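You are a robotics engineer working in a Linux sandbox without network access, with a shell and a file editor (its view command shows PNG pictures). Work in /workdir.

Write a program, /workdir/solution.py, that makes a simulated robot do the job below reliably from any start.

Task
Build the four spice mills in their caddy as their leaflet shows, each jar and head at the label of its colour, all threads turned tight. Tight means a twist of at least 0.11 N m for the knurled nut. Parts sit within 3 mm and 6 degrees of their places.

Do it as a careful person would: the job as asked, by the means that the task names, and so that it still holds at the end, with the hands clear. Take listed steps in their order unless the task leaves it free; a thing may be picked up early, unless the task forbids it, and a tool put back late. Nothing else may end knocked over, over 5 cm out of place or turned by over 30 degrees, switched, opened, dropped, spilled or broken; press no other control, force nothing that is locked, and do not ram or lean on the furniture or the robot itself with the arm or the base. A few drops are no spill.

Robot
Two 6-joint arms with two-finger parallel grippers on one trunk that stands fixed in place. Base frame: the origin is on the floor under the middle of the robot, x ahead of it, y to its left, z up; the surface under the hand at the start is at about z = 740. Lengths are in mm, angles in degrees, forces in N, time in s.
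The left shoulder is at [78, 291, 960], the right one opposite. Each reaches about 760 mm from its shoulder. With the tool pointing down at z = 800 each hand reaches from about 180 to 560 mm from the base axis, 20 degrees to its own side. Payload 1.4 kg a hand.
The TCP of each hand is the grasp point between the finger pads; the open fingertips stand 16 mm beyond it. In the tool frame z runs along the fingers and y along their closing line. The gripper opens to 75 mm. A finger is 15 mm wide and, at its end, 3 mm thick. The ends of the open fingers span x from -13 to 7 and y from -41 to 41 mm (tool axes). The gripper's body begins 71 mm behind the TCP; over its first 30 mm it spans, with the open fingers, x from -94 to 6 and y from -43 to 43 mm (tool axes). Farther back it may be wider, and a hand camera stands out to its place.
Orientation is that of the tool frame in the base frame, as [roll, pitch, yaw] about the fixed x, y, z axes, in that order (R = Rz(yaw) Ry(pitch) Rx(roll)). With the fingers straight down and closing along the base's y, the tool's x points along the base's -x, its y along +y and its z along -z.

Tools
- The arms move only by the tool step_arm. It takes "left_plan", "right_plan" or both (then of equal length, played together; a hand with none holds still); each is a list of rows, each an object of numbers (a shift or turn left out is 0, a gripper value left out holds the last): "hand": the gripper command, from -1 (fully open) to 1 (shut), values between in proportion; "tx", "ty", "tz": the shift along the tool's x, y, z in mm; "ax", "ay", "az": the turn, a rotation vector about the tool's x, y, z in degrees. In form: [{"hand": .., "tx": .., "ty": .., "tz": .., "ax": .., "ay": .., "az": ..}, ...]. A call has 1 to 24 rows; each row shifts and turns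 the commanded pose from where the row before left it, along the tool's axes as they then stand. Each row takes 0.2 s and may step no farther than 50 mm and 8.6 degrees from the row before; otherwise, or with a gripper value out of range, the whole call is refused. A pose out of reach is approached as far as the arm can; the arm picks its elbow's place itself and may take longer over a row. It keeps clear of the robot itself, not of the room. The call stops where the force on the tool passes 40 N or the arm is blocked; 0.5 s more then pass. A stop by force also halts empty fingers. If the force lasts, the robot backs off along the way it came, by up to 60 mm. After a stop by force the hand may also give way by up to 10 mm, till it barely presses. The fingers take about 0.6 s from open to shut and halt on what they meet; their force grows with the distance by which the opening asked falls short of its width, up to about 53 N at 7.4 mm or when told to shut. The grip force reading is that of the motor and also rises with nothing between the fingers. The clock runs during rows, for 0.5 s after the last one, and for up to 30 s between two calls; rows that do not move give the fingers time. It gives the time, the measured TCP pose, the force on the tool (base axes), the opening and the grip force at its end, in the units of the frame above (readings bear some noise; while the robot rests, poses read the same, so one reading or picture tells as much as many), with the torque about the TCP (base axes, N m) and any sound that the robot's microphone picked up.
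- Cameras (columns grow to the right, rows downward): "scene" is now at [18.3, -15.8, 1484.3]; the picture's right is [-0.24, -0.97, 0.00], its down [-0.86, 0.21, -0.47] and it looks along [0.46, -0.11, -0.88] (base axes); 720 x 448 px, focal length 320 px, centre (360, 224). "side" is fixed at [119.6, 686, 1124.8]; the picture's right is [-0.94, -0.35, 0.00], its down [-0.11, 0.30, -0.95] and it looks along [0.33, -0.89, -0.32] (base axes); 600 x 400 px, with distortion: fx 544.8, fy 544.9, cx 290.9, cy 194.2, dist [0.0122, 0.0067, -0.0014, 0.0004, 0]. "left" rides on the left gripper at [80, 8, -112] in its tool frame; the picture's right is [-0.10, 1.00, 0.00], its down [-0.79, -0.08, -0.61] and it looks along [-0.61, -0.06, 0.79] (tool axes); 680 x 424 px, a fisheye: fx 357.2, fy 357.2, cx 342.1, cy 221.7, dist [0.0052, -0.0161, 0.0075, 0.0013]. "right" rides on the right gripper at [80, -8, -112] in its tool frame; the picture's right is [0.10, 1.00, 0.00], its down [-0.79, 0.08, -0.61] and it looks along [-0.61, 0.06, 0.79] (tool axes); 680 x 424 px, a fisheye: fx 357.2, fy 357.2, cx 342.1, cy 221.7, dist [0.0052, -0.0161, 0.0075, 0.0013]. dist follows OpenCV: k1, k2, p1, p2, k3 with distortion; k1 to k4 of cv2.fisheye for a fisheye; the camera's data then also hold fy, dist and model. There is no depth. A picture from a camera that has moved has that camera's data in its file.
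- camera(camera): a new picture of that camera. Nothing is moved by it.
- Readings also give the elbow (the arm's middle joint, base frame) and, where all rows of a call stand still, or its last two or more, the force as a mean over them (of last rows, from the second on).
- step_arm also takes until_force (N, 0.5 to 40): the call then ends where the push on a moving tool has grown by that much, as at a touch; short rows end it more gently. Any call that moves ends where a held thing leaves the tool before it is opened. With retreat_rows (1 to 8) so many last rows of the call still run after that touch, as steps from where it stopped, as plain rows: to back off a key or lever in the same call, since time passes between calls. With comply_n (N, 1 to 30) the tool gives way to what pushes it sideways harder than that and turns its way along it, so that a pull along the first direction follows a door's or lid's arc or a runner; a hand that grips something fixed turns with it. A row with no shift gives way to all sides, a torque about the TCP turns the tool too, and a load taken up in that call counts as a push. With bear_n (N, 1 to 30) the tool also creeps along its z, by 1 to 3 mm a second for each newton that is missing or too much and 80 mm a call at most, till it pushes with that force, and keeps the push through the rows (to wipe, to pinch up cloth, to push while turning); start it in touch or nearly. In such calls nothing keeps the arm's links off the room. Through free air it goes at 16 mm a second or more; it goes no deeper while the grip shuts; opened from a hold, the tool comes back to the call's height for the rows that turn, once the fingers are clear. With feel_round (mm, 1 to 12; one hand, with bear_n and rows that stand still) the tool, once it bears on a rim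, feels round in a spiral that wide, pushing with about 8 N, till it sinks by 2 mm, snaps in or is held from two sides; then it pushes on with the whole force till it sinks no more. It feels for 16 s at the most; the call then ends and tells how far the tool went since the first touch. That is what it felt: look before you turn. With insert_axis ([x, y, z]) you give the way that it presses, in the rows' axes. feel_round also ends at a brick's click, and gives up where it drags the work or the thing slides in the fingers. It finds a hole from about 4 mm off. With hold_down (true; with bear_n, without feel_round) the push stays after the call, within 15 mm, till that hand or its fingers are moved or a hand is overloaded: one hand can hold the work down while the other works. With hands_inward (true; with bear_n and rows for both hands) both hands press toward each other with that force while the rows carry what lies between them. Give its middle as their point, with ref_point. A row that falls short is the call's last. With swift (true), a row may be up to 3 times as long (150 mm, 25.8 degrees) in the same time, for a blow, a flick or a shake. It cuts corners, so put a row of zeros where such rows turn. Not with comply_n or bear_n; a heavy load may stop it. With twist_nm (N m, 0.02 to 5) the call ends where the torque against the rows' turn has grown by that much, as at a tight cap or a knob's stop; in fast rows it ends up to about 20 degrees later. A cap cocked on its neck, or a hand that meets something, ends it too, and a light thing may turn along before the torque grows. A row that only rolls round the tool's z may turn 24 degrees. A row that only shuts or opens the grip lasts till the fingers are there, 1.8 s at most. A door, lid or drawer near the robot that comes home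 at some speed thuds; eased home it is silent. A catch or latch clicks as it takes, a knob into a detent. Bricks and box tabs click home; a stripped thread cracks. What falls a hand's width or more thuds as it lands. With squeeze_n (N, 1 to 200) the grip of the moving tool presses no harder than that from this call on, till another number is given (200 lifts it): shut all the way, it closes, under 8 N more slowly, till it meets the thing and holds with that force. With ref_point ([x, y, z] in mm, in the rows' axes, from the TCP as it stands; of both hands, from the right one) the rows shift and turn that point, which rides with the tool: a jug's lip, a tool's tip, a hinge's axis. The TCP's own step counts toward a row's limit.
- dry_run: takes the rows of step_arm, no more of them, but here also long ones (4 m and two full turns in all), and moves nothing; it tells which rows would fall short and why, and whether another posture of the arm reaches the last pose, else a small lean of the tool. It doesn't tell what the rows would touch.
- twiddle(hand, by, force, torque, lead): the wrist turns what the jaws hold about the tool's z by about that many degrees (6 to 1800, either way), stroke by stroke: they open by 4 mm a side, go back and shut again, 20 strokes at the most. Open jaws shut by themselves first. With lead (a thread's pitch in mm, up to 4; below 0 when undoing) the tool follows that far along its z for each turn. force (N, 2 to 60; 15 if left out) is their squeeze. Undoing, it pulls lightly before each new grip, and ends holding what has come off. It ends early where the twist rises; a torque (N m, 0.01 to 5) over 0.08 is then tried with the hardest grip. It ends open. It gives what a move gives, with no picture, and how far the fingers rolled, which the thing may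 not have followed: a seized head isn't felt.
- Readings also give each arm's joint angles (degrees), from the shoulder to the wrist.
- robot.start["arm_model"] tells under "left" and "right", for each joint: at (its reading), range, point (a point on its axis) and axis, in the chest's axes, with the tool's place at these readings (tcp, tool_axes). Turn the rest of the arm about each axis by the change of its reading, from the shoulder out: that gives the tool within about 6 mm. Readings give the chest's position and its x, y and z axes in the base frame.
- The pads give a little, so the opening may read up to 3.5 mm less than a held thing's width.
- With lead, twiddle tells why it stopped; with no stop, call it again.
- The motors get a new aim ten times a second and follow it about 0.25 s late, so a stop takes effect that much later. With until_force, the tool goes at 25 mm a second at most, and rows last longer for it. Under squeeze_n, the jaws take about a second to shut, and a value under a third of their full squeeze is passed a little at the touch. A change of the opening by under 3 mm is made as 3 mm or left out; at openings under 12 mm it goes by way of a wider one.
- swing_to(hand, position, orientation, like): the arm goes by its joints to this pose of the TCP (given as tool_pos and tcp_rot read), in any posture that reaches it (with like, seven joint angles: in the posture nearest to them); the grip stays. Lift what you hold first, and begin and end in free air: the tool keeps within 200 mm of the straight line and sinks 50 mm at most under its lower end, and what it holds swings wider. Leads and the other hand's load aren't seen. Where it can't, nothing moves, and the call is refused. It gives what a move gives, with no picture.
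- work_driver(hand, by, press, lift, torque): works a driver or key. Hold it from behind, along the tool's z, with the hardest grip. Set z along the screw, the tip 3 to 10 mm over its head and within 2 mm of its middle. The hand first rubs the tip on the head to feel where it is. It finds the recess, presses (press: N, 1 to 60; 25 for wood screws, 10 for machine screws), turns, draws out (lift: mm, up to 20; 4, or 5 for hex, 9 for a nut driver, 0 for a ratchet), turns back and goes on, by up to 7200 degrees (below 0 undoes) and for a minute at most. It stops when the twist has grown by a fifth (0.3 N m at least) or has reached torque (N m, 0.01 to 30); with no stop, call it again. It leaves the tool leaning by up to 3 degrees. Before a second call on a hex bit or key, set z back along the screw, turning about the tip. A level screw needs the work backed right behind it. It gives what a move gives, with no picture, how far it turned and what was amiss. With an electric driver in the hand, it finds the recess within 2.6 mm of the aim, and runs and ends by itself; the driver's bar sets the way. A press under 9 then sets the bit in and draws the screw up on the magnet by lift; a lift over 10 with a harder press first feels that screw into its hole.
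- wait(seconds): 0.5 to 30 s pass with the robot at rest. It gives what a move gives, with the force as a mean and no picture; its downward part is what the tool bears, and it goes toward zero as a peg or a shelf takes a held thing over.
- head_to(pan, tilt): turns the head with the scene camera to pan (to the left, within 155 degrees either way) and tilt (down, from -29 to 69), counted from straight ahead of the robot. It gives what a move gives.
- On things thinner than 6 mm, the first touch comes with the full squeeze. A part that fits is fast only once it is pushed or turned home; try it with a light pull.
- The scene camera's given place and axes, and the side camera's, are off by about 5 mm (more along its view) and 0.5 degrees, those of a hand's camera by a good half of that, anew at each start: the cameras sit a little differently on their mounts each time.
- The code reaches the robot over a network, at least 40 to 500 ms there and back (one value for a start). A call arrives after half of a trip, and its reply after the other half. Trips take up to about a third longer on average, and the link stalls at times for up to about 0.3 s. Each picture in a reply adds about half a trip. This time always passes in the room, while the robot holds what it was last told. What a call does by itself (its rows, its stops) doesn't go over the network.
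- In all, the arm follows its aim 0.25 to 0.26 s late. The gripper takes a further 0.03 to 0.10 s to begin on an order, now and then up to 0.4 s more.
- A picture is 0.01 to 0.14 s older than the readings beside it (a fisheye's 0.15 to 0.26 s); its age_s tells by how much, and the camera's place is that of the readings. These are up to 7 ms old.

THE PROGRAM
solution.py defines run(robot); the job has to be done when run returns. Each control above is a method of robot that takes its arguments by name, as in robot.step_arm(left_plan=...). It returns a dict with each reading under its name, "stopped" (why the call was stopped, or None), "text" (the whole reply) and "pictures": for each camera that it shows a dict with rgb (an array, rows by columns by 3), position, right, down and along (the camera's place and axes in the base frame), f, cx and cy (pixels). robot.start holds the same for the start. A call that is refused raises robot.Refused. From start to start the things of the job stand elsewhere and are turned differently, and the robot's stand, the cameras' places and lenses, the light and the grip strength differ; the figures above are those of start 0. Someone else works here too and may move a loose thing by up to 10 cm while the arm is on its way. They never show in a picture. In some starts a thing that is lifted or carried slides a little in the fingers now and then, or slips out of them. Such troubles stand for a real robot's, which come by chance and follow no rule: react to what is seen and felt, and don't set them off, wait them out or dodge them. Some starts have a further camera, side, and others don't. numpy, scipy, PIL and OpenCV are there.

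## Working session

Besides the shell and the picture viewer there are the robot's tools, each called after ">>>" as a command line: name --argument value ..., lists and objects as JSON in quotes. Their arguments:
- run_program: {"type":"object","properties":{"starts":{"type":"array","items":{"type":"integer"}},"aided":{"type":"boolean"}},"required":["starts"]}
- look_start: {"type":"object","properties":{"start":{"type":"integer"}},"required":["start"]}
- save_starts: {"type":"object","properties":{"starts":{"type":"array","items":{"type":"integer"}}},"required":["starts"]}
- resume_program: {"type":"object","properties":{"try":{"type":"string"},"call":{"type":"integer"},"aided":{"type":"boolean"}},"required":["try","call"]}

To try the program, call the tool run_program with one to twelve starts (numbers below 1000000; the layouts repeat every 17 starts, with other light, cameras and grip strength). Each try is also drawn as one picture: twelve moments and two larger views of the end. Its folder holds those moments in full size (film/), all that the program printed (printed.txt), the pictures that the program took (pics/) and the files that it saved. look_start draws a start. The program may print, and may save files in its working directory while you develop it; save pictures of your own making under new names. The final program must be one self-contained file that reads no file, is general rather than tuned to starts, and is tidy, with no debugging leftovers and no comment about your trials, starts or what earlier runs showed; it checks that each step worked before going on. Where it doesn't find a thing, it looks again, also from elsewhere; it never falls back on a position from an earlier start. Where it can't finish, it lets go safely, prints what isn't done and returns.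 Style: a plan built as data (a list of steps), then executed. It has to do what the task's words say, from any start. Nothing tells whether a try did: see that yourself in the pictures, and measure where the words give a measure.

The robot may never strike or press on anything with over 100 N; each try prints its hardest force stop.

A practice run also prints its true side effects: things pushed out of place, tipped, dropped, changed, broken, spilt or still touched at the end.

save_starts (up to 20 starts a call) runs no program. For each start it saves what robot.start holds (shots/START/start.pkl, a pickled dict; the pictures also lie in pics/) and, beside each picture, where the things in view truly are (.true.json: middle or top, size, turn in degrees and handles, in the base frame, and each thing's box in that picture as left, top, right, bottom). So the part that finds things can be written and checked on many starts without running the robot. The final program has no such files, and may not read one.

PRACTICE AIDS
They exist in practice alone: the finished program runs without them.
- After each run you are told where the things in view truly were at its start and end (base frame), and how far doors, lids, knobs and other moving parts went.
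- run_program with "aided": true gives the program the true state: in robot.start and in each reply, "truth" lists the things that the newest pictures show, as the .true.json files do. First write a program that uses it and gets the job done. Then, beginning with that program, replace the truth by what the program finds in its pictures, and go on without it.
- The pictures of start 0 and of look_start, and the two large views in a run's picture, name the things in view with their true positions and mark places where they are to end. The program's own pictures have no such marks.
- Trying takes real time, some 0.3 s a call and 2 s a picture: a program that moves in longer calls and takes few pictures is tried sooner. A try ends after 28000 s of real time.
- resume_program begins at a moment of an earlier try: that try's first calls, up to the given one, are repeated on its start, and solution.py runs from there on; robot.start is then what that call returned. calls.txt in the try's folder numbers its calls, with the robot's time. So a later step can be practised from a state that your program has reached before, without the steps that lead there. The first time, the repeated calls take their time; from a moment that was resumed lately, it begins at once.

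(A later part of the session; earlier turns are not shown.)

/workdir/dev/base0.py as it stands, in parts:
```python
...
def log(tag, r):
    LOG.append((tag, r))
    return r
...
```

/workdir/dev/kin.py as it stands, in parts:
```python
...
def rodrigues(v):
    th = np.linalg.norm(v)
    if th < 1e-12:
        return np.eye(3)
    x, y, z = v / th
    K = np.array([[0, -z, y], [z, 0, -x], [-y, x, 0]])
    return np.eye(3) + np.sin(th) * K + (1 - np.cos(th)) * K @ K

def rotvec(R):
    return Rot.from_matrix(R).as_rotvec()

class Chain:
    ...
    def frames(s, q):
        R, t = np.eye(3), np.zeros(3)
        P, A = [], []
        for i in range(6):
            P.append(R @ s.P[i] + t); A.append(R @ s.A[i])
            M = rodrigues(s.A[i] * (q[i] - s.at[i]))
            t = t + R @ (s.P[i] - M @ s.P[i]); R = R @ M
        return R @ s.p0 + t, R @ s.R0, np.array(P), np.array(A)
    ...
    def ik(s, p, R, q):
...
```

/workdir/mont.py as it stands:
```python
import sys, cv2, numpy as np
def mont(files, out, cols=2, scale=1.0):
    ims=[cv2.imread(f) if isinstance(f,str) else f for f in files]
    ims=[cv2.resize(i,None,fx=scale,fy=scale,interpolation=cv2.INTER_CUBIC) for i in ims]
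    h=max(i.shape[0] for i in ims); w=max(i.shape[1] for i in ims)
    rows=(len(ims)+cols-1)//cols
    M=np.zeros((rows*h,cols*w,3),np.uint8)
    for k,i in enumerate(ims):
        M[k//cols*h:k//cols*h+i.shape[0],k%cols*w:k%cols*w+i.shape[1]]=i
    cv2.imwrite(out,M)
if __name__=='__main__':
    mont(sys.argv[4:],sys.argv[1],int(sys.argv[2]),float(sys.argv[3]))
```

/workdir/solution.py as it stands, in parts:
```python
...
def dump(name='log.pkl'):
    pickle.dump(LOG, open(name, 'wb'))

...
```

```bash
cd /workdir; cat > dev/fit0.py <<'E'
import sys; sys.path.insert(0,'dev')
from kin import *; from base0 import *
np.set_printoptions(precision=2, suppress=True, linewidth=220)
def grav(c,q):
    p,R,P,A=c.frames(q)
    W=p-166.3*R[:,2]-44*R[:,0]
    pts=[((P[1]+P[2])/2,1.4,1),((P[2]+P[3])/2,1.0,2),((P[3]+W)/2,.45,3),(W+20*R[:,2],.4,4),(W+75*R[:,2]+15*R[:,0],.7,5)]
    t=np.zeros(6)
    for x,m,k in pts:
        t[:k+1]+=np.einsum('ij,ij->i',np.cross(x-P[:k+1],[0,0,-9.81*m]),A[:k+1])/1000
    return t
def sk(v): return np.array([[0,-v[2],v[1]],[v[2],0,-v[0]],[-v[1],v[0],0]])
for run in sys.argv[1:]:
    st,out,X=pickle.load(open(run+'/ba.pkl','rb'))
    C={h:Chain(st,h) for h in ('left','right')}
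    out=[o for o in out if o['n']>=60]
    for o in out:
        c=C[o['h']]; o['q']=c.ik(o['tp'],o['tR'],o['q'])[0]; o['g']=grav(c,o['q']); o['qc']=c.ik(o['cmd'][1],o['cmd'][2],o['q'])[0]
        o['lag']=np.tanh(np.degrees(o['qc']-o['q'])/np.array([.1,.4,.4,.5,.4,.3]))
        o['lin']=np.degrees(o['qc']-o['q'])
        o['mp']=o['tR'].T@(o['p0']-o['tp']); o['mR']=o['tR'].T@o['R0']
        o['F']=dict(off=np.ones(6),grav=o['g'],lag=o['lag'],lin=o['lin'],sgn=np.tanh(o['g']/.05),gain=o['q']-np.radians([0,0,90,60,90,0]),sq=(o['q']-np.radians([0,0,90,60,90,0]))**2)
    for use in (['off'],['off','grav'],['off','grav','lag'],['off','grav','lin'],['off','grav','lin','sgn'],['off','grav','lin','gain'],['off','grav','lin','gain','sgn','sq']):
        k=6+6*len(use); x=np.zeros(7+2*k)
        pr=np.r_[[.001]*7,np.tile(np.r_[[.1]*3,[1]*3,[.1]*6,[.3]*(k-12)],2)]
        for it in range(14):
            G=rodrigues(np.radians(x[:3])); rr=[];JJ=[]
            for o in out:
                a=7 if o['h']=='left' else 7+k; y=x[a:a+k]
                F=np.array([o['F'][u] for u in use])
                q=o['q']+np.radians((y[6:].reshape(-1,6)*F).sum(0))
                p,R,P,A=C[o['h']].frames(q)
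                pc=p+R@(o['mp']+y[:3]); Rc=R@rodrigues(np.radians(y[3:6]))@o['mR']
                d=G@(o['p']-[400,-100,900]); pb=d*(1+x[6]/100)+[400,-100,900]+x[3:6]
                rr.append(np.r_[pb-pc,np.degrees(rotvec(G@o['R']@Rc.T))*6])
                J=np.zeros((6,len(x))); J[:3,:3]=-sk(d)*np.pi/180; J[3:,:3]=6*np.eye(3); J[:3,3:6]=np.eye(3); J[:3,6]=d/100
                J[:3,a:a+3]=-R; J[3:,a+3:a+6]=-6*R
                Jq=np.vstack([np.cross(A,pc-P).T*np.pi/180,6*A.T])
                J[:,a+6:a+k]=-np.hstack([Jq*f for f in F]); JJ.append(J)
            rr=np.array(rr); JJ=np.array(JJ); w=1/np.sqrt(1+(rr**2).sum(1)/(max(2,10-it))**2)
            Jw=(JJ*w[:,None,None]).reshape(-1,len(x)); rw=(rr*w[:,None]).ravel()
            x-=np.linalg.solve(Jw.T@Jw+np.diag(pr**2),Jw.T@rw+pr**2*x)
        print(run[9:],use,'mad mm',1.48*np.median(np.abs(rr[:,:3]),0),'deg',1.48*np.median(np.abs(rr[:,3:]),0)/6,'G',x[:7])
        if len(use)==4 or use[-1]=='lag':
            for y in (x[7:7+k],x[7+k:]): print('   mount',y[:6],*[f'{u} {y[6+6*i:12+6*i]}' for i,u in enumerate(use)])
E
export OMP_NUM_THREADS=1; time python3 dev/fit0.py runs/004_start0 runs/004_start17 runs/004_start2
```

```text
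start0 ['off'] mad mm [1.78 1.09 1.62] deg [0.2  0.2  0.19] G [  0.11   2.98   0.71 -14.56   3.03  -3.16  -0.37]
start0 ['off', 'grav'] mad mm [1.67 1.05 1.29] deg [0.19 0.17 0.17] G [  0.18   2.88   0.78 -14.75   3.23  -1.89  -0.38]
start0 ['off', 'grav', 'lag'] mad mm [1.57 0.96 1.  ] deg [0.15 0.13 0.09] G [  0.17   2.87   0.81 -14.91   2.73  -0.51  -0.43]
   mount [ 1.91  0.29 -0.52  0.07 -0.37 -0.16] off [-1.14 -1.02  0.18  2.77 -2.53  4.38] grav [ 0.    0.07  0.03  0.57  1.34 -0.53] lag [-0.17 -0.09 -0.08 -0.12 -0.11 -0.09]
   mount [ 1.21 -3.63 -5.29 -0.22 -0.4  -0.09] off [-0.57 -0.24  0.79  2.54 -2.02  2.05] grav [ 0.    0.06 -0.13  0.76  0.28 -0.87] lag [-0.18 -0.17 -0.08 -0.07 -0.12 -0.04]
start0 ['off', 'grav', 'lin'] mad mm [1.66 0.78 1.01] deg [0.17 0.14 0.09] G [  0.15   2.89   0.83 -14.88   3.04  -0.83  -0.42]
start0 ['off', 'grav', 'lin', 'sgn'] mad mm [1.67 0.77 1.03] deg [0.17 0.12 0.11] G [  0.14   2.88   0.82 -14.86   2.9   -1.    -0.42]
   mount [ 1.88  0.3  -0.49  0.07 -0.35 -0.16] off [-1.16 -0.94  0.19  2.58 -2.54  4.37] grav [ 0.    0.07  0.05  0.43  1.05 -0.01] lin [-0.5  -0.06 -0.06 -0.08 -0.11 -0.1 ] sgn [ 0.   -0.1   0.02  0.1   0.06 -0.08]
   mount [ 1.17 -3.59 -5.1  -0.23 -0.38 -0.08] off [-0.52 -0.2   0.64  2.5  -1.99  2.07] grav [ 0.    0.06 -0.11  0.75  0.17 -0.01] lin [-0.48 -0.15 -0.1  -0.05 -0.14 -0.05] sgn [ 0.   -0.02  0.07  0.    0.   -0.1 ]
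start0 ['off', 'grav', 'lin', 'gain'] mad mm [0.59 0.65 1.02] deg [0.15 0.12 0.08] G [  0.07   2.94   0.62 -17.04   2.2   -0.98  -1.12]
   mount [ 0.75 -0.03 -0.25  0.16 -0.63 -0.12] off [-0.7   0.53 -0.7   2.74 -2.53  4.55] grav [ 0.   -0.15  0.31 -0.76 -2.41 -0.01] lin [-0.52 -0.05 -0.02 -0.08 -0.11 -0.09] gain [-0.29  0.42 -1.4  -1.76 -2.16 -0.04]
   mount [ 0.62 -2.7  -5.52 -0.12 -0.47 -0.04] off [-0.5   0.84  1.63  2.09 -1.97  2.22] grav [ 0.   -0.21 -0.01  0.22 -0.64  0.5 ] lin [-0.49 -0.11 -0.08 -0.08 -0.13 -0.06] gain [ 0.13  0.86 -1.62 -1.38 -0.48  0.03]
start0 ['off', 'grav', 'lin', 'gain', 'sgn', 'sq'] mad mm [0.58 0.59 1.  ] deg [0.12 0.13 0.09] G [  0.07   2.99   0.58 -17.45   1.98  -1.28  -1.2 ]
start17 ['off'] mad mm [1.53 1.11 1.39] deg [0.24 0.21 0.18] G [  0.32   3.1    0.82 -10.67   3.99  -3.09  -1.15]
start17 ['off', 'grav'] mad mm [1.55 1.17 1.05] deg [0.21 0.18 0.17] G [  0.39   2.97   0.89 -10.98   4.34  -2.02  -1.16]
start17 ['off', 'grav', 'lag'] mad mm [1.48 0.97 0.95] deg [0.17 0.13 0.08] G [  0.36   2.98   0.94 -11.07   4.12  -1.36  -1.24]
   mount [-2.51 -0.24  0.89 -0.04 -0.09 -0.18] off [-1.25 -0.82 -0.36  2.77 -2.58  4.27] grav [ 0.    0.07  0.09  0.44  1.26 -0.08] lag [-0.18 -0.07 -0.05 -0.1  -0.11 -0.09]
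   mount [-3.49 -1.24 -0.65 -0.58 -0.4  -0.21] off [-0.3  -0.08  0.06  2.62 -1.95  2.24] grav [ 0.    0.06 -0.03  0.64  0.03  0.72] lag [-0.17 -0.13 -0.07 -0.08 -0.14 -0.06]
start17 ['off', 'grav', 'lin'] mad mm [1.67 0.88 0.89] deg [0.17 0.15 0.1 ] G [  0.35   2.99   0.95 -11.13   4.4   -1.86  -1.21]
start17 ['off', 'grav', 'lin', 'sgn'] mad mm [1.66 0.89 0.85] deg [0.16 0.14 0.1 ] G [  0.33   2.99   0.95 -11.09   4.24  -2.27  -1.2 ]
   mount [-2.41 -0.19  0.7  -0.04 -0.08 -0.19] off [-1.25 -0.73  0.06  2.48 -2.59  4.27] grav [ 0.    0.07  0.06  0.32  0.79 -0.  ] lin [-0.45 -0.06 -0.04 -0.06 -0.12 -0.12] sgn [ 0.   -0.08  0.01  0.09  0.08  0.03]
   mount [-3.53 -1.3  -0.47 -0.57 -0.38 -0.22] off [-0.29 -0.07 -0.03  2.47 -1.94  2.26] grav [0.   0.06 0.01 0.5  0.16 0.02] lin [-0.46 -0.11 -0.07 -0.04 -0.16 -0.09] sgn [ 0.   -0.01 -0.    0.08 -0.03  0.23]
start17 ['off', 'grav', 'lin', 'gain'] mad mm [0.77 0.61 1.04] deg [0.17 0.16 0.09] G [  0.3    3.07   0.77 -13.14   3.88  -2.15  -1.88]
   mount [-3.35 -0.36  1.22  0.01 -0.31 -0.14] off [-0.83  0.78 -1.13  2.71 -2.6   4.43] grav [ 0.   -0.16  0.34 -0.61 -1.87  0.09] lin [-0.46 -0.06 -0.03 -0.06 -0.12 -0.08] gain [-0.29  0.79 -1.08 -1.43 -1.82 -0.1 ]
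   mount [-3.99  0.11 -1.06 -0.49 -0.44 -0.13] off [-0.29  0.97  1.06  2.11 -1.95  2.32] grav [ 0.   -0.2   0.04  0.23 -0.82  1.53] lin [-0.48 -0.09 -0.07 -0.07 -0.15 -0.1 ] gain [ 0.06  0.96 -1.33 -1.08 -0.47  0.01]
start17 ['off', 'grav', 'lin', 'gain', 'sgn', 'sq'] mad mm [0.71 0.65 1.  ] deg [0.16 0.13 0.08] G [  0.26   3.07   0.74 -13.41   3.53  -1.85  -1.91]
start2 ['off'] mad mm [0.85 1.   0.81] deg [0.2  0.2  0.19] G [-0.05  1.68 -1.27 -7.95 -9.53 -1.27 -0.04]
start2 ['off', 'grav'] mad mm [0.87 0.94 0.59] deg [0.11 0.12 0.19] G [-0.01  1.6  -1.21 -8.54 -8.96 -1.52 -0.12]
start2 ['off', 'grav', 'lag'] mad mm [0.49 0.45 0.4 ] deg [0.06 0.1  0.06] G [ 0.    1.66 -1.19 -8.7  -9.05 -1.59 -0.19]
   mount [-3.69  1.25  2.02  0.06 -0.27 -0.01] off [ 1.28 -0.44 -1.23  0.32 -1.26 -0.2 ] grav [ 0.    0.07  0.16  0.35  0.93 -0.31] lag [-0.18 -0.05  0.01 -0.06 -0.1  -0.07]
   mount [-0.79  1.31 -2.08 -0.08  0.1  -0.05] off [-2.3  -0.31  0.14  2.71 -2.14 -1.02] grav [0.   0.05 0.08 0.35 0.35 1.19] lag [-0.18 -0.08 -0.02 -0.09 -0.16 -0.1 ]
start2 ['off', 'grav', 'lin'] mad mm [0.57 0.44 0.45] deg [0.06 0.1  0.1 ] G [-0.02  1.65 -1.18 -8.64 -8.94 -1.69 -0.16]
start2 ['off', 'grav', 'lin', 'sgn'] mad mm [0.52 0.45 0.55] deg [0.06 0.08 0.09] G [-0.03  1.66 -1.2  -8.7  -9.06 -1.82 -0.16]
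   mount [-3.74  1.22  1.7   0.04 -0.26 -0.01] off [ 1.25 -0.39 -1.13  0.08 -1.28 -0.21] grav [ 0.    0.06  0.19  0.27  0.18 -0.02] lin [-0.4  -0.04 -0.02 -0.04 -0.1  -0.09] sgn [ 0.   -0.04 -0.13  0.11  0.14 -0.14]
   mount [-0.62  1.16 -1.92 -0.05  0.1  -0.04] off [-2.26 -0.29  0.07  2.69 -2.12 -1.01] grav [0.   0.05 0.08 0.23 0.18 0.01] lin [-0.39 -0.06 -0.02 -0.06 -0.17 -0.1 ] sgn [ 0.   -0.03  0.01  0.13  0.03  0.26]
start2 ['off', 'grav', 'lin', 'gain'] mad mm [0.58 0.47 0.45] deg [0.06 0.09 0.07] G [ 0.02  1.65 -1.19 -8.64 -9.13 -1.5  -0.13]
   mount [-3.89  1.09  2.08  0.15 -0.42 -0.  ] off [ 1.31 -0.59 -1.1   0.53 -1.13 -0.19] grav [ 0.    0.1   0.12  0.31 -1.47  0.13] lin [-0.41 -0.04 -0.02 -0.04 -0.11 -0.09] gain [-0.05 -0.06  0.16 -0.11 -1.37  0.04]
   mount [-0.7   1.2  -1.72 -0.1   0.05 -0.04] off [-2.32  0.76 -0.88  2.85 -2.13 -1.06] grav [ 0.   -0.16  0.26  0.15 -0.39  1.96] lin [-0.41 -0.07 -0.03 -0.08 -0.17 -0.11] gain [ 0.09  1.64 -0.04 -0.24 -0.39 -0.  ]
start2 ['off', 'grav', 'lin', 'gain', 'sgn', 'sq'] mad mm [0.54 0.49 0.44] deg [0.05 0.07 0.07] G [ 0.    1.65 -1.17 -8.9  -9.18 -1.33 -0.13]
real	0m5.778s
user	0m5.627s
sys	0m0.095s
```

```bash
cd /workdir
python3 - <<'E'
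import cv2
from mont import mont
mont([cv2.imread(f'shots/{s}/pics/000_scene.png')[20:380] for s in (9,10,11,12,13,14,15,16)],'v/a.png',2,1)
E
```

```text
(no output)
```

View /workdir/v/a.png

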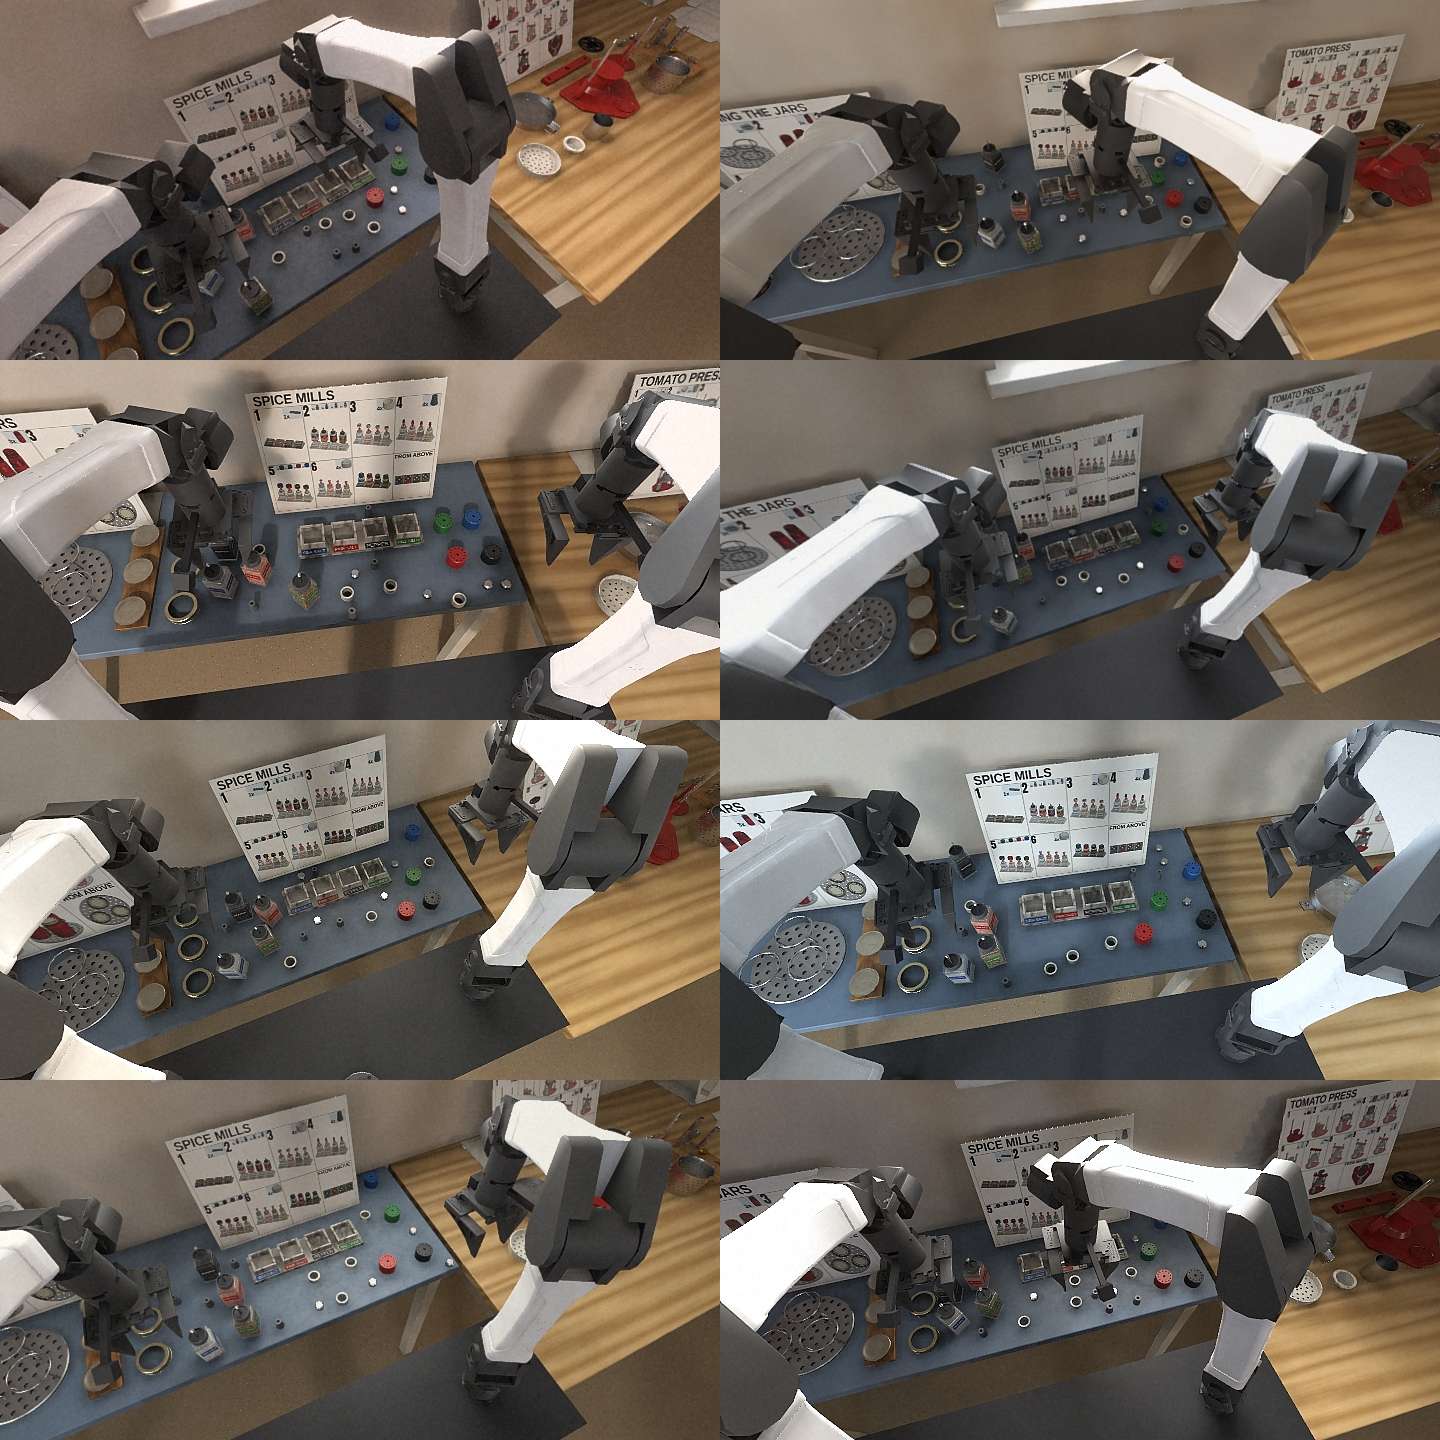

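```bash
cd /workdir; mkdir -p src; cat > src/10_geom.py <<'E'
import numpy as np
import cv2
from scipy import ndimage
from scipy.spatial.transform import Rotation

DEG = np.pi / 180
UP = np.array([0.0, 0.0, 1.0])


# ---------------------------------------------------------------- geometry

def turn(vector):
    """Rotation matrices of rotation vectors (radians)."""
    return Rotation.from_rotvec(np.asarray(vector, float)).as_matrix()


def turn_of(matrix):
    return Rotation.from_matrix(matrix).as_rotvec()


def wrap(angle, period=2 * np.pi):
    return (angle + period / 2) % period - period / 2


def unit(v):
    return v / (np.linalg.norm(v, axis=-1, keepdims=True) + 1e-12)


def attitude(yaw, lean=0.0):
    """Tool axes for fingers that point down, lean toward the heading `yaw` and close level."""
    yaw, lean = np.broadcast_arrays(yaw, lean)
    angles = np.stack([yaw, np.pi - lean], -1)
    return Rotation.from_euler("ZY", angles).as_matrix()


class Chain:
    """Kinematics of one arm, from the robot's own arm model."""

    SQUARE = np.radians([0, 0, 90, 90, 90, 0])

    def __init__(self, start, side):
        model = start["arm_model"][side]
        self.joints = [i for i, axis in enumerate(model["axis"]) if any(axis)]
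        self.limits = np.radians(np.array(model["range"])[self.joints])
        self.zero = np.radians(np.array(model["at"])[self.joints])
        chest = np.array(start["chest position"], float)
        self.points = np.array(model["point"])[self.joints] + chest
        self.axes = unit(np.array(model["axis"])[self.joints])
        self.tcp = np.array(model["tcp"]) + chest
        self.tool = Rotation.from_matrix(np.array(model["tool_axes"]).T).as_matrix()
        tcp, tool, points, axes = self.frames(self.SQUARE)
        self.tcp, self.tool, self.points, self.axes = tcp, tool.round(), points, axes.round()
        self.zero = self.SQUARE
        self.points[:, 1] = self.tcp[1] = points[0, 1]
        self.signs = self.axes.sum(1)
        wrist = np.array([points[5, 0], points[0, 1], points[4, 2]])
        self.wrist = self.tool.T @ (wrist - self.tcp)
        self.drop = points[3, 2] - wrist[2]

    def frames(self, q):
        """TCP, tool axes, joint points and joint axes at joint angles q."""
        steps = turn(self.axes * (q - self.zero)[:, None])
        rot, shift, points, axes = np.eye(3), np.zeros(3), [], []
        for point, axis, step in zip(self.points, self.axes, steps):
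            points.append(rot @ point + shift)
            axes.append(rot @ axis)
            shift = shift + rot @ (point - step @ point)
            rot = rot @ step
        return rot @ self.tcp + shift, rot @ self.tool, np.array(points), np.array(axes)

    def pose(self, q):
        return self.frames(q)[:2]

    def jacobian(self, q):
        tcp, _, points, axes = self.frames(q)
        return np.vstack([np.cross(axes, tcp - points).T, axes.T])

    def solve(self, tcp, rot):
        """Joint angles for one pose or many; not a number where out of reach."""
        base, shoulder, elbow, pitch = self.points[:4]
        wrist = tcp + rot @ self.wrist - base
        heading = np.arctan2(wrist[..., 1], wrist[..., 0])
        local = turn(-heading[..., None] * UP) @ rot @ self.tool.T
        bend = np.arctan2(local[..., 0, 2], local[..., 2, 2])
        sway = -np.arcsin(np.clip(local[..., 1, 2], -1, 1))
        roll = np.arctan2(local[..., 1, 0], local[..., 1, 1])
        out = np.hypot(wrist[..., 0], wrist[..., 1]) + self.drop * np.sin(bend) - (shoulder - base)[0]
        up = wrist[..., 2] + self.drop * np.cos(bend) - (shoulder - base)[2]
        upper, fore = np.linalg.norm(elbow - shoulder), np.linalg.norm(pitch - elbow)
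        kink = np.arctan2((pitch - elbow)[0], (pitch - elbow)[2])
        with np.errstate(invalid="ignore"):
            fold = np.arccos((out ** 2 + up ** 2 - upper ** 2 - fore ** 2) / (2 * upper * fore))
        lift = np.arctan2(out, up) - np.arctan2(fore * np.sin(fold), upper + fore * np.cos(fold))
        angles = [heading, lift, fold - kink, wrap(bend - lift - fold + kink), sway, roll]
        return self.SQUARE + np.stack(angles, -1) * self.signs

    def weight(self, q, load=0.0):
        """Torque (N m) that gravity puts on each joint, with `load` kg in the hand."""
        tcp, rot, points, axes = self.frames(q)
        wrist = tcp + rot @ self.wrist
        lumps = [((points[1] + points[2]) / 2, 1.4, 2), ((points[2] + points[3]) / 2, 1.0, 3),
                 ((points[3] + wrist) / 2, 0.45, 4), (wrist + 20 * rot[:, 2], 0.4, 5),
                 (wrist + rot @ [15, 0, 75], 0.7, 6), (tcp, load, 6)]
        lever = np.cross(axes, UP)
        torque = np.zeros(6)
        for place, mass, carried_by in lumps:
            torque[:carried_by] += 9.81e-3 * mass * ((place - points) * lever).sum(1)[:carried_by]
        return torque
E
cat > dev/e3.py <<'E'
import pickle
class A0:
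    def __init__(s, robot, h):
        s.robot, s.h, s.c = robot, h, Chain(robot.start, h)
        s.read(robot.start); s.cmd = s.q.copy(); s.P = s.p0
    def read(s, r):
        s.p0 = (np.array(r[s.h + '_tool_pos']), Rotation.from_euler('xyz', r[s.h + '_tcp_rot'], degrees=True).as_matrix())
        s.q = s.c.solve(*s.p0); s.r = r
    def send(s, qs, **kw):
        rows = []
        for q in qs:
            p, R = s.c.pose(q)
            t = s.P[1].T @ (p - s.P[0]); a = turn_of(s.P[1].T @ R) / DEG
            rows.append(dict(zip(('tx', 'ty', 'tz', 'ax', 'ay', 'az'), map(float, np.r_[t, a])))); s.P = (p, R)
        s.cmd = q
        s.read(s.robot.step_arm(**{s.h + '_plan': rows}, **kw))
        LOG.append((s.tag, s.h, np.array(qs), s.q, np.array(s.r[s.h + '_joint angles'])[s.c.joints], s.r['time'], s.r[s.h + '_ft_force'], s.r[s.h + '_moment'], s.r['stopped']))
    def go(s, p, R):
        q = s.c.solve(np.array(p, float), R); n = int(np.abs(q - s.cmd).max() / (3 * DEG)) + 1
        n = min(24, n)
        s.send([s.cmd + (q - s.cmd) * (i + 1) / n for i in range(n)])
LOG = []
def run(robot):
    R = A0(robot, 'right')
    for p, lean in (([350, -250, 920], 0), ([520, -250, 960], 25)):
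        R.tag = 'go'; R.go(p, attitude(0, lean * DEG))
        q0 = R.cmd.copy(); amp = np.array([.3, .6, .6, 1, .8, .8]) * DEG
        R.tag = 'tri'
        for x in np.r_[np.arange(0, 4, .2), np.arange(4, -4, -.2), np.arange(-4, 4.01, .2)]:
            R.send([q0 + x * amp])
        R.tag = 'hold'
        for i in range(8): R.send([R.cmd] * 3)
        R.tag = 'steps'
        for x in (5, 6, 7, 9, 11, 13, 7, 5, 3, 1, -1, -3, -4, -5):
            R.send([q0 + x * amp]); R.send([R.cmd])
    pickle.dump(LOG, open('log.pkl', 'wb'))
E
cat src/10_geom.py dev/e3.py > solution.py; python3 - <<'E'
import pickle
exec(open('/workdir/src/10_geom.py').read())
for s in range(17):
    d=pickle.load(open(f'/workdir/shots/{s}/start.pkl','rb'))
    for h in ('left','right'):
        c=Chain(d,h); q=np.radians(np.array(d[h+'_joint angles'])[c.joints])
        q2=c.solve(np.array(d[h+'_tool_pos']),Rotation.from_euler('xyz',d[h+'_tcp_rot'],degrees=True).as_matrix())
        if s<3: print(d['chest position'],d['chest axes'][0],np.degrees(q2-q).round(2),c.wrist.round(1),c.weight(q).round(2), np.abs(c.solve(*c.pose(q))-q).max())
print(attitude(0,.3).round(2))
E
```

```text
[0.1, 0.2, 960.0] [1.0, 0.0004, 0.0] [ 0.1  -0.07  0.05 -0.03  0.02  0.09] [ -44.1    0.  -166.3] [ 0.    6.46  5.01 -0.06  0.04  0.  ] 0.00025980872761088847
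[0.1, 0.2, 960.0] [1.0, 0.0004, 0.0] [ 0.   -0.06  0.07  0.05  0.08 -0.1 ] [ -43.9    0.  -166.4] [ 0.    6.53  4.98 -0.06  0.06 -0.  ] 0.00018169692585257025
[0.0, -0.1, 959.9] [1.0, 0.0004, 0.0] [-0.07 -0.02  0.01 -0.02  0.02  0.03] [ -44.     0.  -166.3] [ 0.    6.91  4.99 -0.07  0.05 -0.  ] 0.00014322324878146553
[0.0, -0.1, 959.9] [1.0, 0.0004, 0.0] [ 0.01  0.12 -0.2   0.09  0.    0.  ] [ -44.     0.  -166.3] [ 0.    7.18  5.   -0.07  0.05 -0.  ] 0.00014038442725944345
[0.1, 0.1, 959.9] [1.0, 0.0004, 0.0] [-0.01 -0.   -0.01  0.05  0.04 -0.01] [ -44.     0.  -166.2] [ 0.    6.43  4.99 -0.07  0.02  0.  ] 3.907917198975319e-05
[0.1, 0.1, 959.9] [1.0, 0.0004, 0.0] [ 0.05 -0.04 -0.02 -0.07  0.01  0.04] [ -44.     0.  -166.3] [ 0.    7.76  5.   -0.05  0.06  0.  ] 0.0008747770711496905
[[-0.96  0.    0.3 ]
 [ 0.    1.    0.  ]
 [-0.3   0.   -0.96]]
```

>>> run_program --starts '[1,5]'

```text
start 1: the program crashed; ended at 115 s after 123 calls; force stops 0; side effects: none; picture: runs/005_start1/film.png
truly, at the start (base frame, mm): sea salt mill jar middle [361.0, 144.0, 800.0], turned 45.0 degrees; grinding ring middle [380.0, -309.0, 748.0], turned 94.0 degrees; grinding cone middle [295.0, -306.0, 753.0], turned -55.0 degrees; blue mill head middle [507.0, -446.0, 755.0], turned -69.0 degrees; pink salt mill jar middle [348.0, -35.0, 800.0], turned -69.0 degrees; grinding ring middle [518.0, 128.0, 748.0], turned -19.0 degrees; grinding cone middle [280.0, 99.0, 753.0], turned 15.0 degrees; red mill head middle [339.0, -367.0, 755.0], turned -84.0 degrees; pepper mill jar middle [590.0, 111.0, 800.0], turned -30.0 degrees; grinding ring middle [373.0, -256.0, 748.0], turned 7.0 degrees; grinding cone middle [469.0, 35.0, 753.0], turned -21.0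 degrees; black mill head middle [354.0, -459.0, 755.0], turned 63.0 degrees; dill seed mill jar middle [338.0, 41.0, 800.0], turned -99.0 degrees; grinding ring middle [329.0, -144.0, 748.0], turned -120.0 degrees; grinding cone middle [274.0, -157.0, 753.0], turned -64.0 degrees; green mill head middle [434.0, -430.0, 755.0], turned -77.0 degrees
truly, at the end (base frame, mm): sea salt mill jar middle [361.0, 144.0, 800.0], turned 45.0 degrees; grinding ring middle [380.0, -309.0, 748.0], turned 94.0 degrees; grinding cone middle [295.0, -306.0, 753.0], turned -55.0 degrees; blue mill head middle [507.0, -446.0, 755.0], turned -69.0 degrees; pink salt mill jar middle [348.0, -35.0, 800.0], turned -69.0 degrees; grinding ring middle [518.0, 128.0, 748.0], turned -19.0 degrees; grinding cone middle [280.0, 99.0, 753.0], turned 15.0 degrees; red mill head middle [339.0, -367.0, 755.0], turned -84.0 degrees; pepper mill jar middle [590.0, 111.0, 800.0], turned -30.0 degrees; grinding ring middle [373.0, -256.0, 748.0], turned 7.0 degrees; grinding cone middle [469.0, 35.0, 753.0], turned -21.0 degrees; black mill head middle [354.0, -459.0, 755.0], turned 63.0 degrees; dill seed mill jar middle [338.0, 41.0, 800.0], turned -99.0 degrees; grinding ring middle [329.0, -144.0, 748.0], turned -120.0 degrees; grinding cone middle [274.0, -157.0, 753.0], turned -64.0 degrees; green mill head middle [434.0, -430.0, 755.0], turned -77.0 degrees
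Traceback (most recent call last):
  File "solution.py", line 143, in run
    R.send([q0 + x * amp]); R.send([R.cmd])
    ~~~~~~^^^^^^^^^^^^^^^^
  File "solution.py", line 124, in send
    s.read(s.robot.step_arm(**{s.h + '_plan': rows}, **kw))
           ~~~~~~~~~~~~~~~~^^^^^^^^^^^^^^^^^^^^^^^^^^^^^^^
Refused: row 1 steps farther than a row can; nothing moved

start 5: the program crashed; ended at 106 s after 123 calls; force stops 0; side effects: none; picture: runs/005_start5/film.png
truly, at the start (base frame, mm): sea salt mill jar middle [338.0, 116.0, 800.0], turned -8.0 degrees; grinding ring middle [542.0, -146.0, 748.0], turned 88.0 degrees; grinding cone middle [404.0, 175.0, 753.0], turned -75.0 degrees; blue mill head middle [518.0, -461.0, 755.0], turned -143.0 degrees; pink salt mill jar middle [416.0, 61.0, 800.0], turned -125.0 degrees; grinding ring middle [323.0, -277.0, 748.0], turned 119.0 degrees; grinding cone middle [508.0, 136.0, 753.0], turned 52.0 degrees; red mill head middle [339.0, -346.0, 755.0], turned 79.0 degrees; pepper mill jar middle [604.0, 136.0, 800.0], turned 154.0 degrees; grinding ring middle [524.0, 53.0, 748.0], turned -142.0 degrees; grinding cone middle [376.0, -180.0, 753.0], turned -19.0 degrees; black mill head middle [281.0, -476.0, 755.0], turned -32.0 degrees; dill seed mill jar middle [313.0, 33.0, 800.0], turned -94.0 degrees; grinding ring middle [590.0, -470.0, 748.0], turned 131.0 degrees; grinding cone middle [282.0, 128.0, 753.0], turned 100.0 degrees; green mill head middle [408.0, -415.0, 755.0], turned -88.0 degrees
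truly, at the end (base frame, mm): sea salt mill jar middle [338.0, 116.0, 800.0], turned -8.0 degrees; grinding ring middle [542.0, -146.0, 748.0], turned 88.0 degrees; grinding cone middle [404.0, 175.0, 753.0], turned -75.0 degrees; blue mill head middle [518.0, -461.0, 755.0], turned -143.0 degrees; pink salt mill jar middle [416.0, 61.0, 800.0], turned -125.0 degrees; grinding ring middle [323.0, -277.0, 748.0], turned 119.0 degrees; grinding cone middle [508.0, 136.0, 753.0], turned 52.0 degrees; red mill head middle [339.0, -346.0, 755.0], turned 79.0 degrees; pepper mill jar middle [604.0, 136.0, 800.0], turned 154.0 degrees; grinding ring middle [524.0, 53.0, 748.0], turned -142.0 degrees; grinding cone middle [376.0, -180.0, 753.0], turned -19.0 degrees; black mill head middle [281.0, -476.0, 755.0], turned -32.0 degrees; dill seed mill jar middle [313.0, 33.0, 800.0], turned -94.0 degrees; grinding ring middle [590.0, -470.0, 748.0], turned 131.0 degrees; grinding cone middle [282.0, 128.0, 753.0], turned 100.0 degrees; green mill head middle [408.0, -415.0, 755.0], turned -88.0 degrees
Traceback (most recent call last):
  File "solution.py", line 143, in run
    R.send([q0 + x * amp]); R.send([R.cmd])
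    ~~~~~~^^^^^^^^^^^^^^^^
  File "solution.py", line 124, in send
    s.read(s.robot.step_arm(**{s.h + '_plan': rows}, **kw))
           ~~~~~~~~~~~~~~~~^^^^^^^^^^^^^^^^^^^^^^^^^^^^^^^
Refused: row 1 steps farther than a row can; nothing moved
```

```bash
cd /workdir; sed -i 's/(5, 6, 7, 9, 11, 13, 7, 5, 3, 1, -1, -3, -4, -5)/(5, 6, 7, 9, 11, 13, 9, 5, 3, 1, -1, -3, -4, -5)/' dev/e3.py; cat src/10_geom.py dev/e3.py > solution.py; cat > dev/plot.py <<'E'
import numpy as np, cv2
def plot(series, w=420, h=300, title=''):
    im=np.full((h,w,3),255,np.uint8); P=np.vstack([np.c_[s[0],s[1]] for s in series]); lo=np.nanmin(P,0); hi=np.nanmax(P,0); hi=np.where(hi>lo,hi,lo+1)
    f=lambda x,y:(int(40+(x-lo[0])/(hi[0]-lo[0])*(w-50)),int(h-20-(y-lo[1])/(hi[1]-lo[1])*(h-40)))
    for t in np.linspace(lo[1],hi[1],5):
        cv2.line(im,f(lo[0],t),f(hi[0],t),(225,225,225)); cv2.putText(im,f'{t:.2f}',(0,f(lo[0],t)[1]),0,.35,(0,0,0))
    for t in np.linspace(lo[0],hi[0],5): cv2.putText(im,f'{t:.1f}',(f(t,0)[0]-15,h-5),0,.35,(0,0,0))
    for s,c in zip(series,[(255,0,0),(0,0,255),(0,150,0),(200,0,200),(0,150,200),(0,0,0)]*4):
        pts=[f(x,y) for x,y in zip(s[0],s[1]) if np.isfinite(x+y)]
        if len(s)<3: cv2.polylines(im,[np.array(pts)],False,c,1,cv2.LINE_AA)
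        for p in pts: cv2.circle(im,p,1,c,-1)
    cv2.putText(im,title,(50,12),0,.45,(0,0,0)); return im
E
```

```text
(no output)
```

>>> run_program --starts '[1]'

```text
start 1: the program crashed; ended at 115 s after 123 calls; force stops 0; side effects: none; picture: runs/006_start1/film.png
truly, at the start (base frame, mm): sea salt mill jar middle [361.0, 144.0, 800.0], turned 45.0 degrees; grinding ring middle [380.0, -309.0, 748.0], turned 94.0 degrees; grinding cone middle [295.0, -306.0, 753.0], turned -55.0 degrees; blue mill head middle [507.0, -446.0, 755.0], turned -69.0 degrees; pink salt mill jar middle [348.0, -35.0, 800.0], turned -69.0 degrees; grinding ring middle [518.0, 128.0, 748.0], turned -19.0 degrees; grinding cone middle [280.0, 99.0, 753.0], turned 15.0 degrees; red mill head middle [339.0, -367.0, 755.0], turned -84.0 degrees; pepper mill jar middle [590.0, 111.0, 800.0], turned -30.0 degrees; grinding ring middle [373.0, -256.0, 748.0], turned 7.0 degrees; grinding cone middle [469.0, 35.0, 753.0], turned -21.0 degrees; black mill head middle [354.0, -459.0, 755.0], turned 63.0 degrees; dill seed mill jar middle [338.0, 41.0, 800.0], turned -99.0 degrees; grinding ring middle [329.0, -144.0, 748.0], turned -120.0 degrees; grinding cone middle [274.0, -157.0, 753.0], turned -64.0 degrees; green mill head middle [434.0, -430.0, 755.0], turned -77.0 degrees
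truly, at the end (base frame, mm): sea salt mill jar middle [361.0, 144.0, 800.0], turned 45.0 degrees; grinding ring middle [380.0, -309.0, 748.0], turned 94.0 degrees; grinding cone middle [295.0, -306.0, 753.0], turned -55.0 degrees; blue mill head middle [507.0, -446.0, 755.0], turned -69.0 degrees; pink salt mill jar middle [348.0, -35.0, 800.0], turned -69.0 degrees; grinding ring middle [518.0, 128.0, 748.0], turned -19.0 degrees; grinding cone middle [280.0, 99.0, 753.0], turned 15.0 degrees; red mill head middle [339.0, -367.0, 755.0], turned -84.0 degrees; pepper mill jar middle [590.0, 111.0, 800.0], turned -30.0 degrees; grinding ring middle [373.0, -256.0, 748.0], turned 7.0 degrees; grinding cone middle [469.0, 35.0, 753.0], turned -21.0 degrees; black mill head middle [354.0, -459.0, 755.0], turned 63.0 degrees; dill seed mill jar middle [338.0, 41.0, 800.0], turned -99.0 degrees; grinding ring middle [329.0, -144.0, 748.0], turned -120.0 degrees; grinding cone middle [274.0, -157.0, 753.0], turned -64.0 degrees; green mill head middle [434.0, -430.0, 755.0], turned -77.0 degrees
Traceback (most recent call last):
  File "solution.py", line 143, in run
    R.send([q0 + x * amp]); R.send([R.cmd])
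    ~~~~~~^^^^^^^^^^^^^^^^
  File "solution.py", line 124, in send
    s.read(s.robot.step_arm(**{s.h + '_plan': rows}, **kw))
           ~~~~~~~~~~~~~~~~^^^^^^^^^^^^^^^^^^^^^^^^^^^^^^^
Refused: row 1 steps farther than a row can; nothing moved
```

```bash
cd /workdir; python3 - <<'E'
import pickle,glob,sys,numpy as np
sys.path.insert(0,'dev')
from plot import plot; from mont import mont
np.set_printoptions(precision=2,suppress=True,linewidth=200)
L=pickle.load(open(sorted(glob.glob('runs/*_start1/log.pkl'))[-1],'rb'))
T=[l for l in L if l[0]=='tri']; ims=[]
c=np.degrees([l[2][-1] for l in T]); q=np.degrees([l[3] for l in T])
for j in range(6):
    ims.append(plot([(c[s,j]-c[s][0,j],(c-q)[s,j]) for s in (slice(0,101),slice(101,None))],title=f'J{j+1} cmd-q vs cmd'))
mont(ims,'v/a.png',3)
prev=None
for l in L[:138]:
    if l[0] in('hold','steps'): print(l[0],l[5],np.degrees(l[2][-1]-l[3]),np.degrees(l[3]-prev),l[6],l[7])
    prev=l[3]
E
```

```text
Traceback (most recent call last):
  File "<stdin>", line 5, in <module>
IndexError: list index out of range
```

View /workdir/v/a.png

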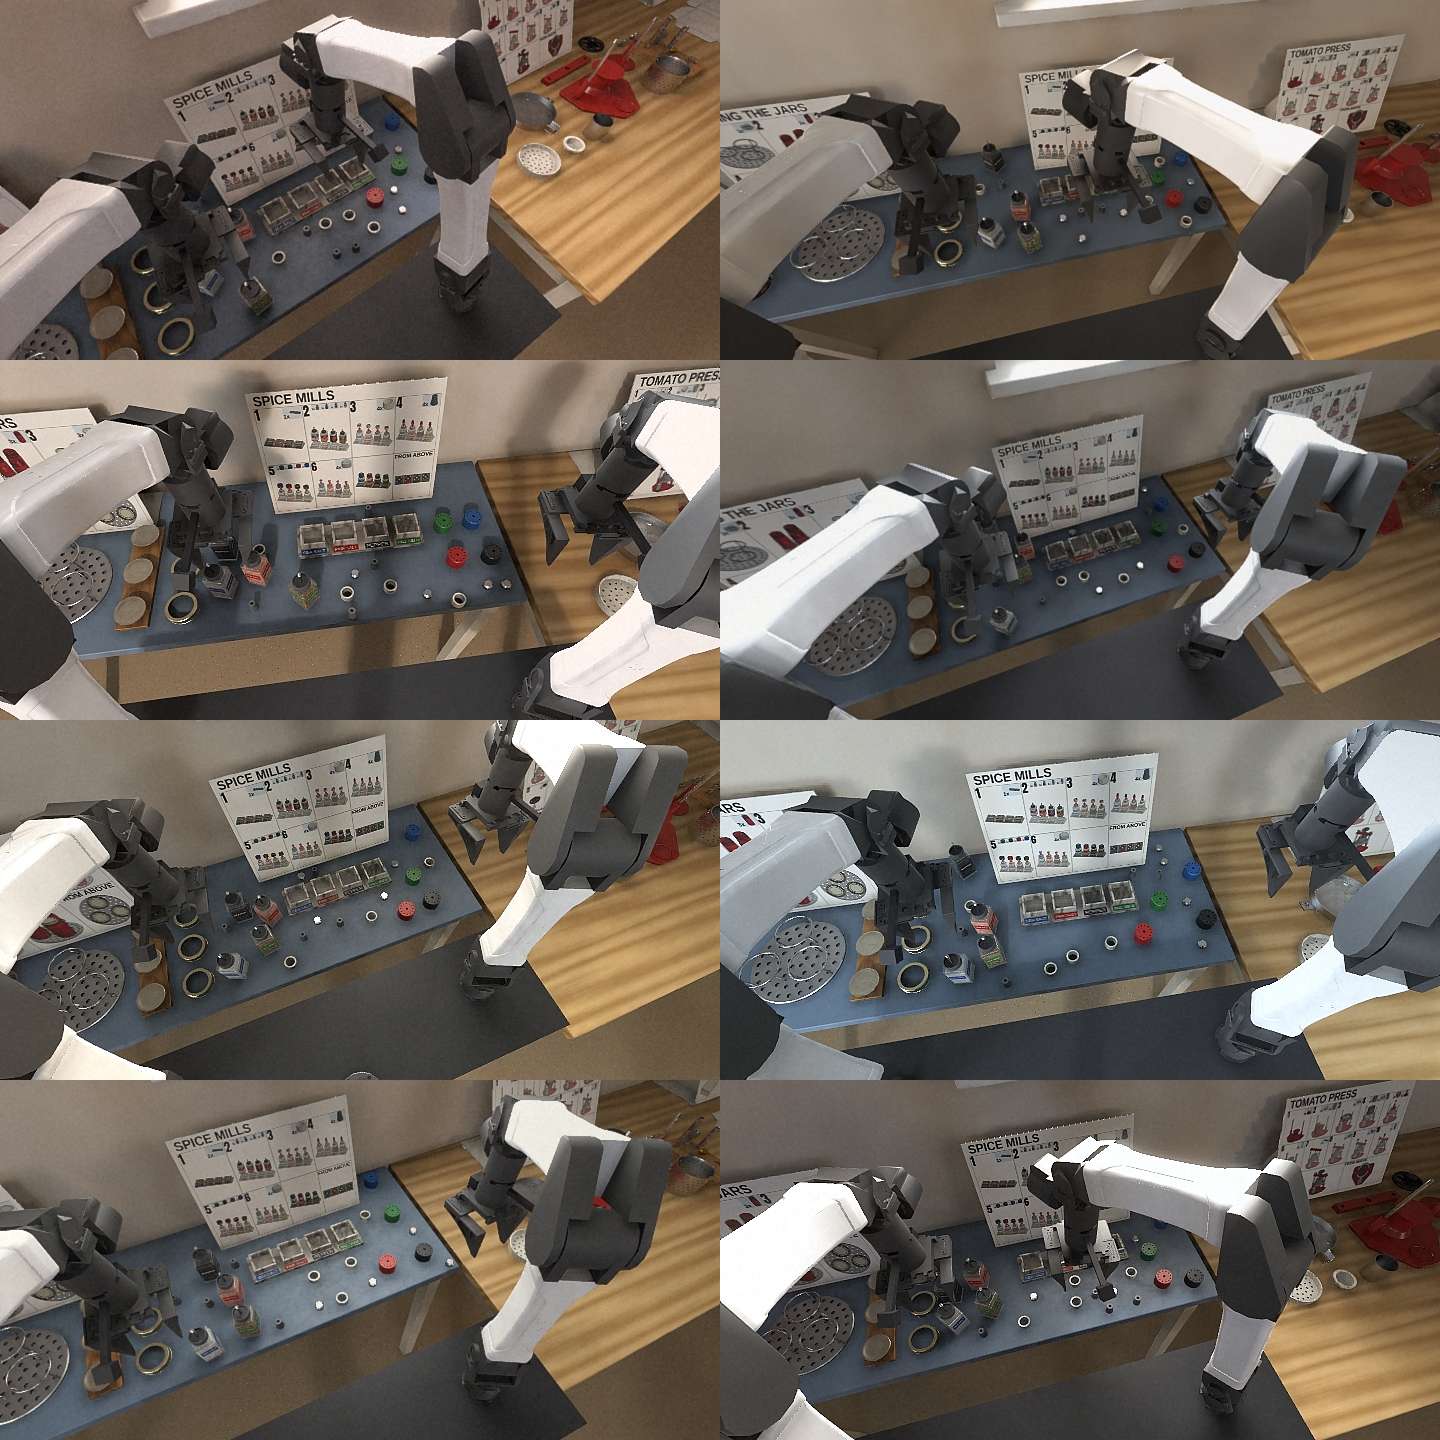

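```bash
cd /workdir; sed -i 's/R.send(\[q0 + x \* amp\]); R.send/R.send([(R.cmd + q0 + x * amp) \/ 2, q0 + x * amp]); R.send/' dev/e3.py; cat src/10_geom.py dev/e3.py > solution.py; grep -n "R.cmd + q0" solution.py; cat > dev/an3.py <<'E'
import pickle,glob,sys,numpy as np
sys.path.insert(0,'dev'); sys.path.insert(0,'.')
from plot import plot; from mont import mont
np.set_printoptions(precision=2,suppress=True,linewidth=200)
L=pickle.load(open(sorted(glob.glob('runs/*_start1/log.pkl'))[-1],'rb'))
T=[l for l in L if l[0]=='tri']; ims=[]
c=np.degrees([l[2][-1] for l in T]); q=np.degrees([l[3] for l in T])
for j in range(6):
    ims.append(plot([(c[s,j]-c[s][0,j],(c-q)[s,j]) for s in (slice(0,101),slice(101,None))],title=f'J{j+1} cmd-q vs cmd'))
mont(ims,'v/p.png',3)
prev=None
for l in L[:138]:
    if l[0] in('hold','steps'): print(l[0],l[5],np.degrees(l[2][-1]-l[3]),np.degrees(l[3]-prev),l[6])
    prev=l[3]
E
```

```text
143:            R.send([(R.cmd + q0 + x * amp) / 2, q0 + x * amp]); R.send([R.cmd])
```

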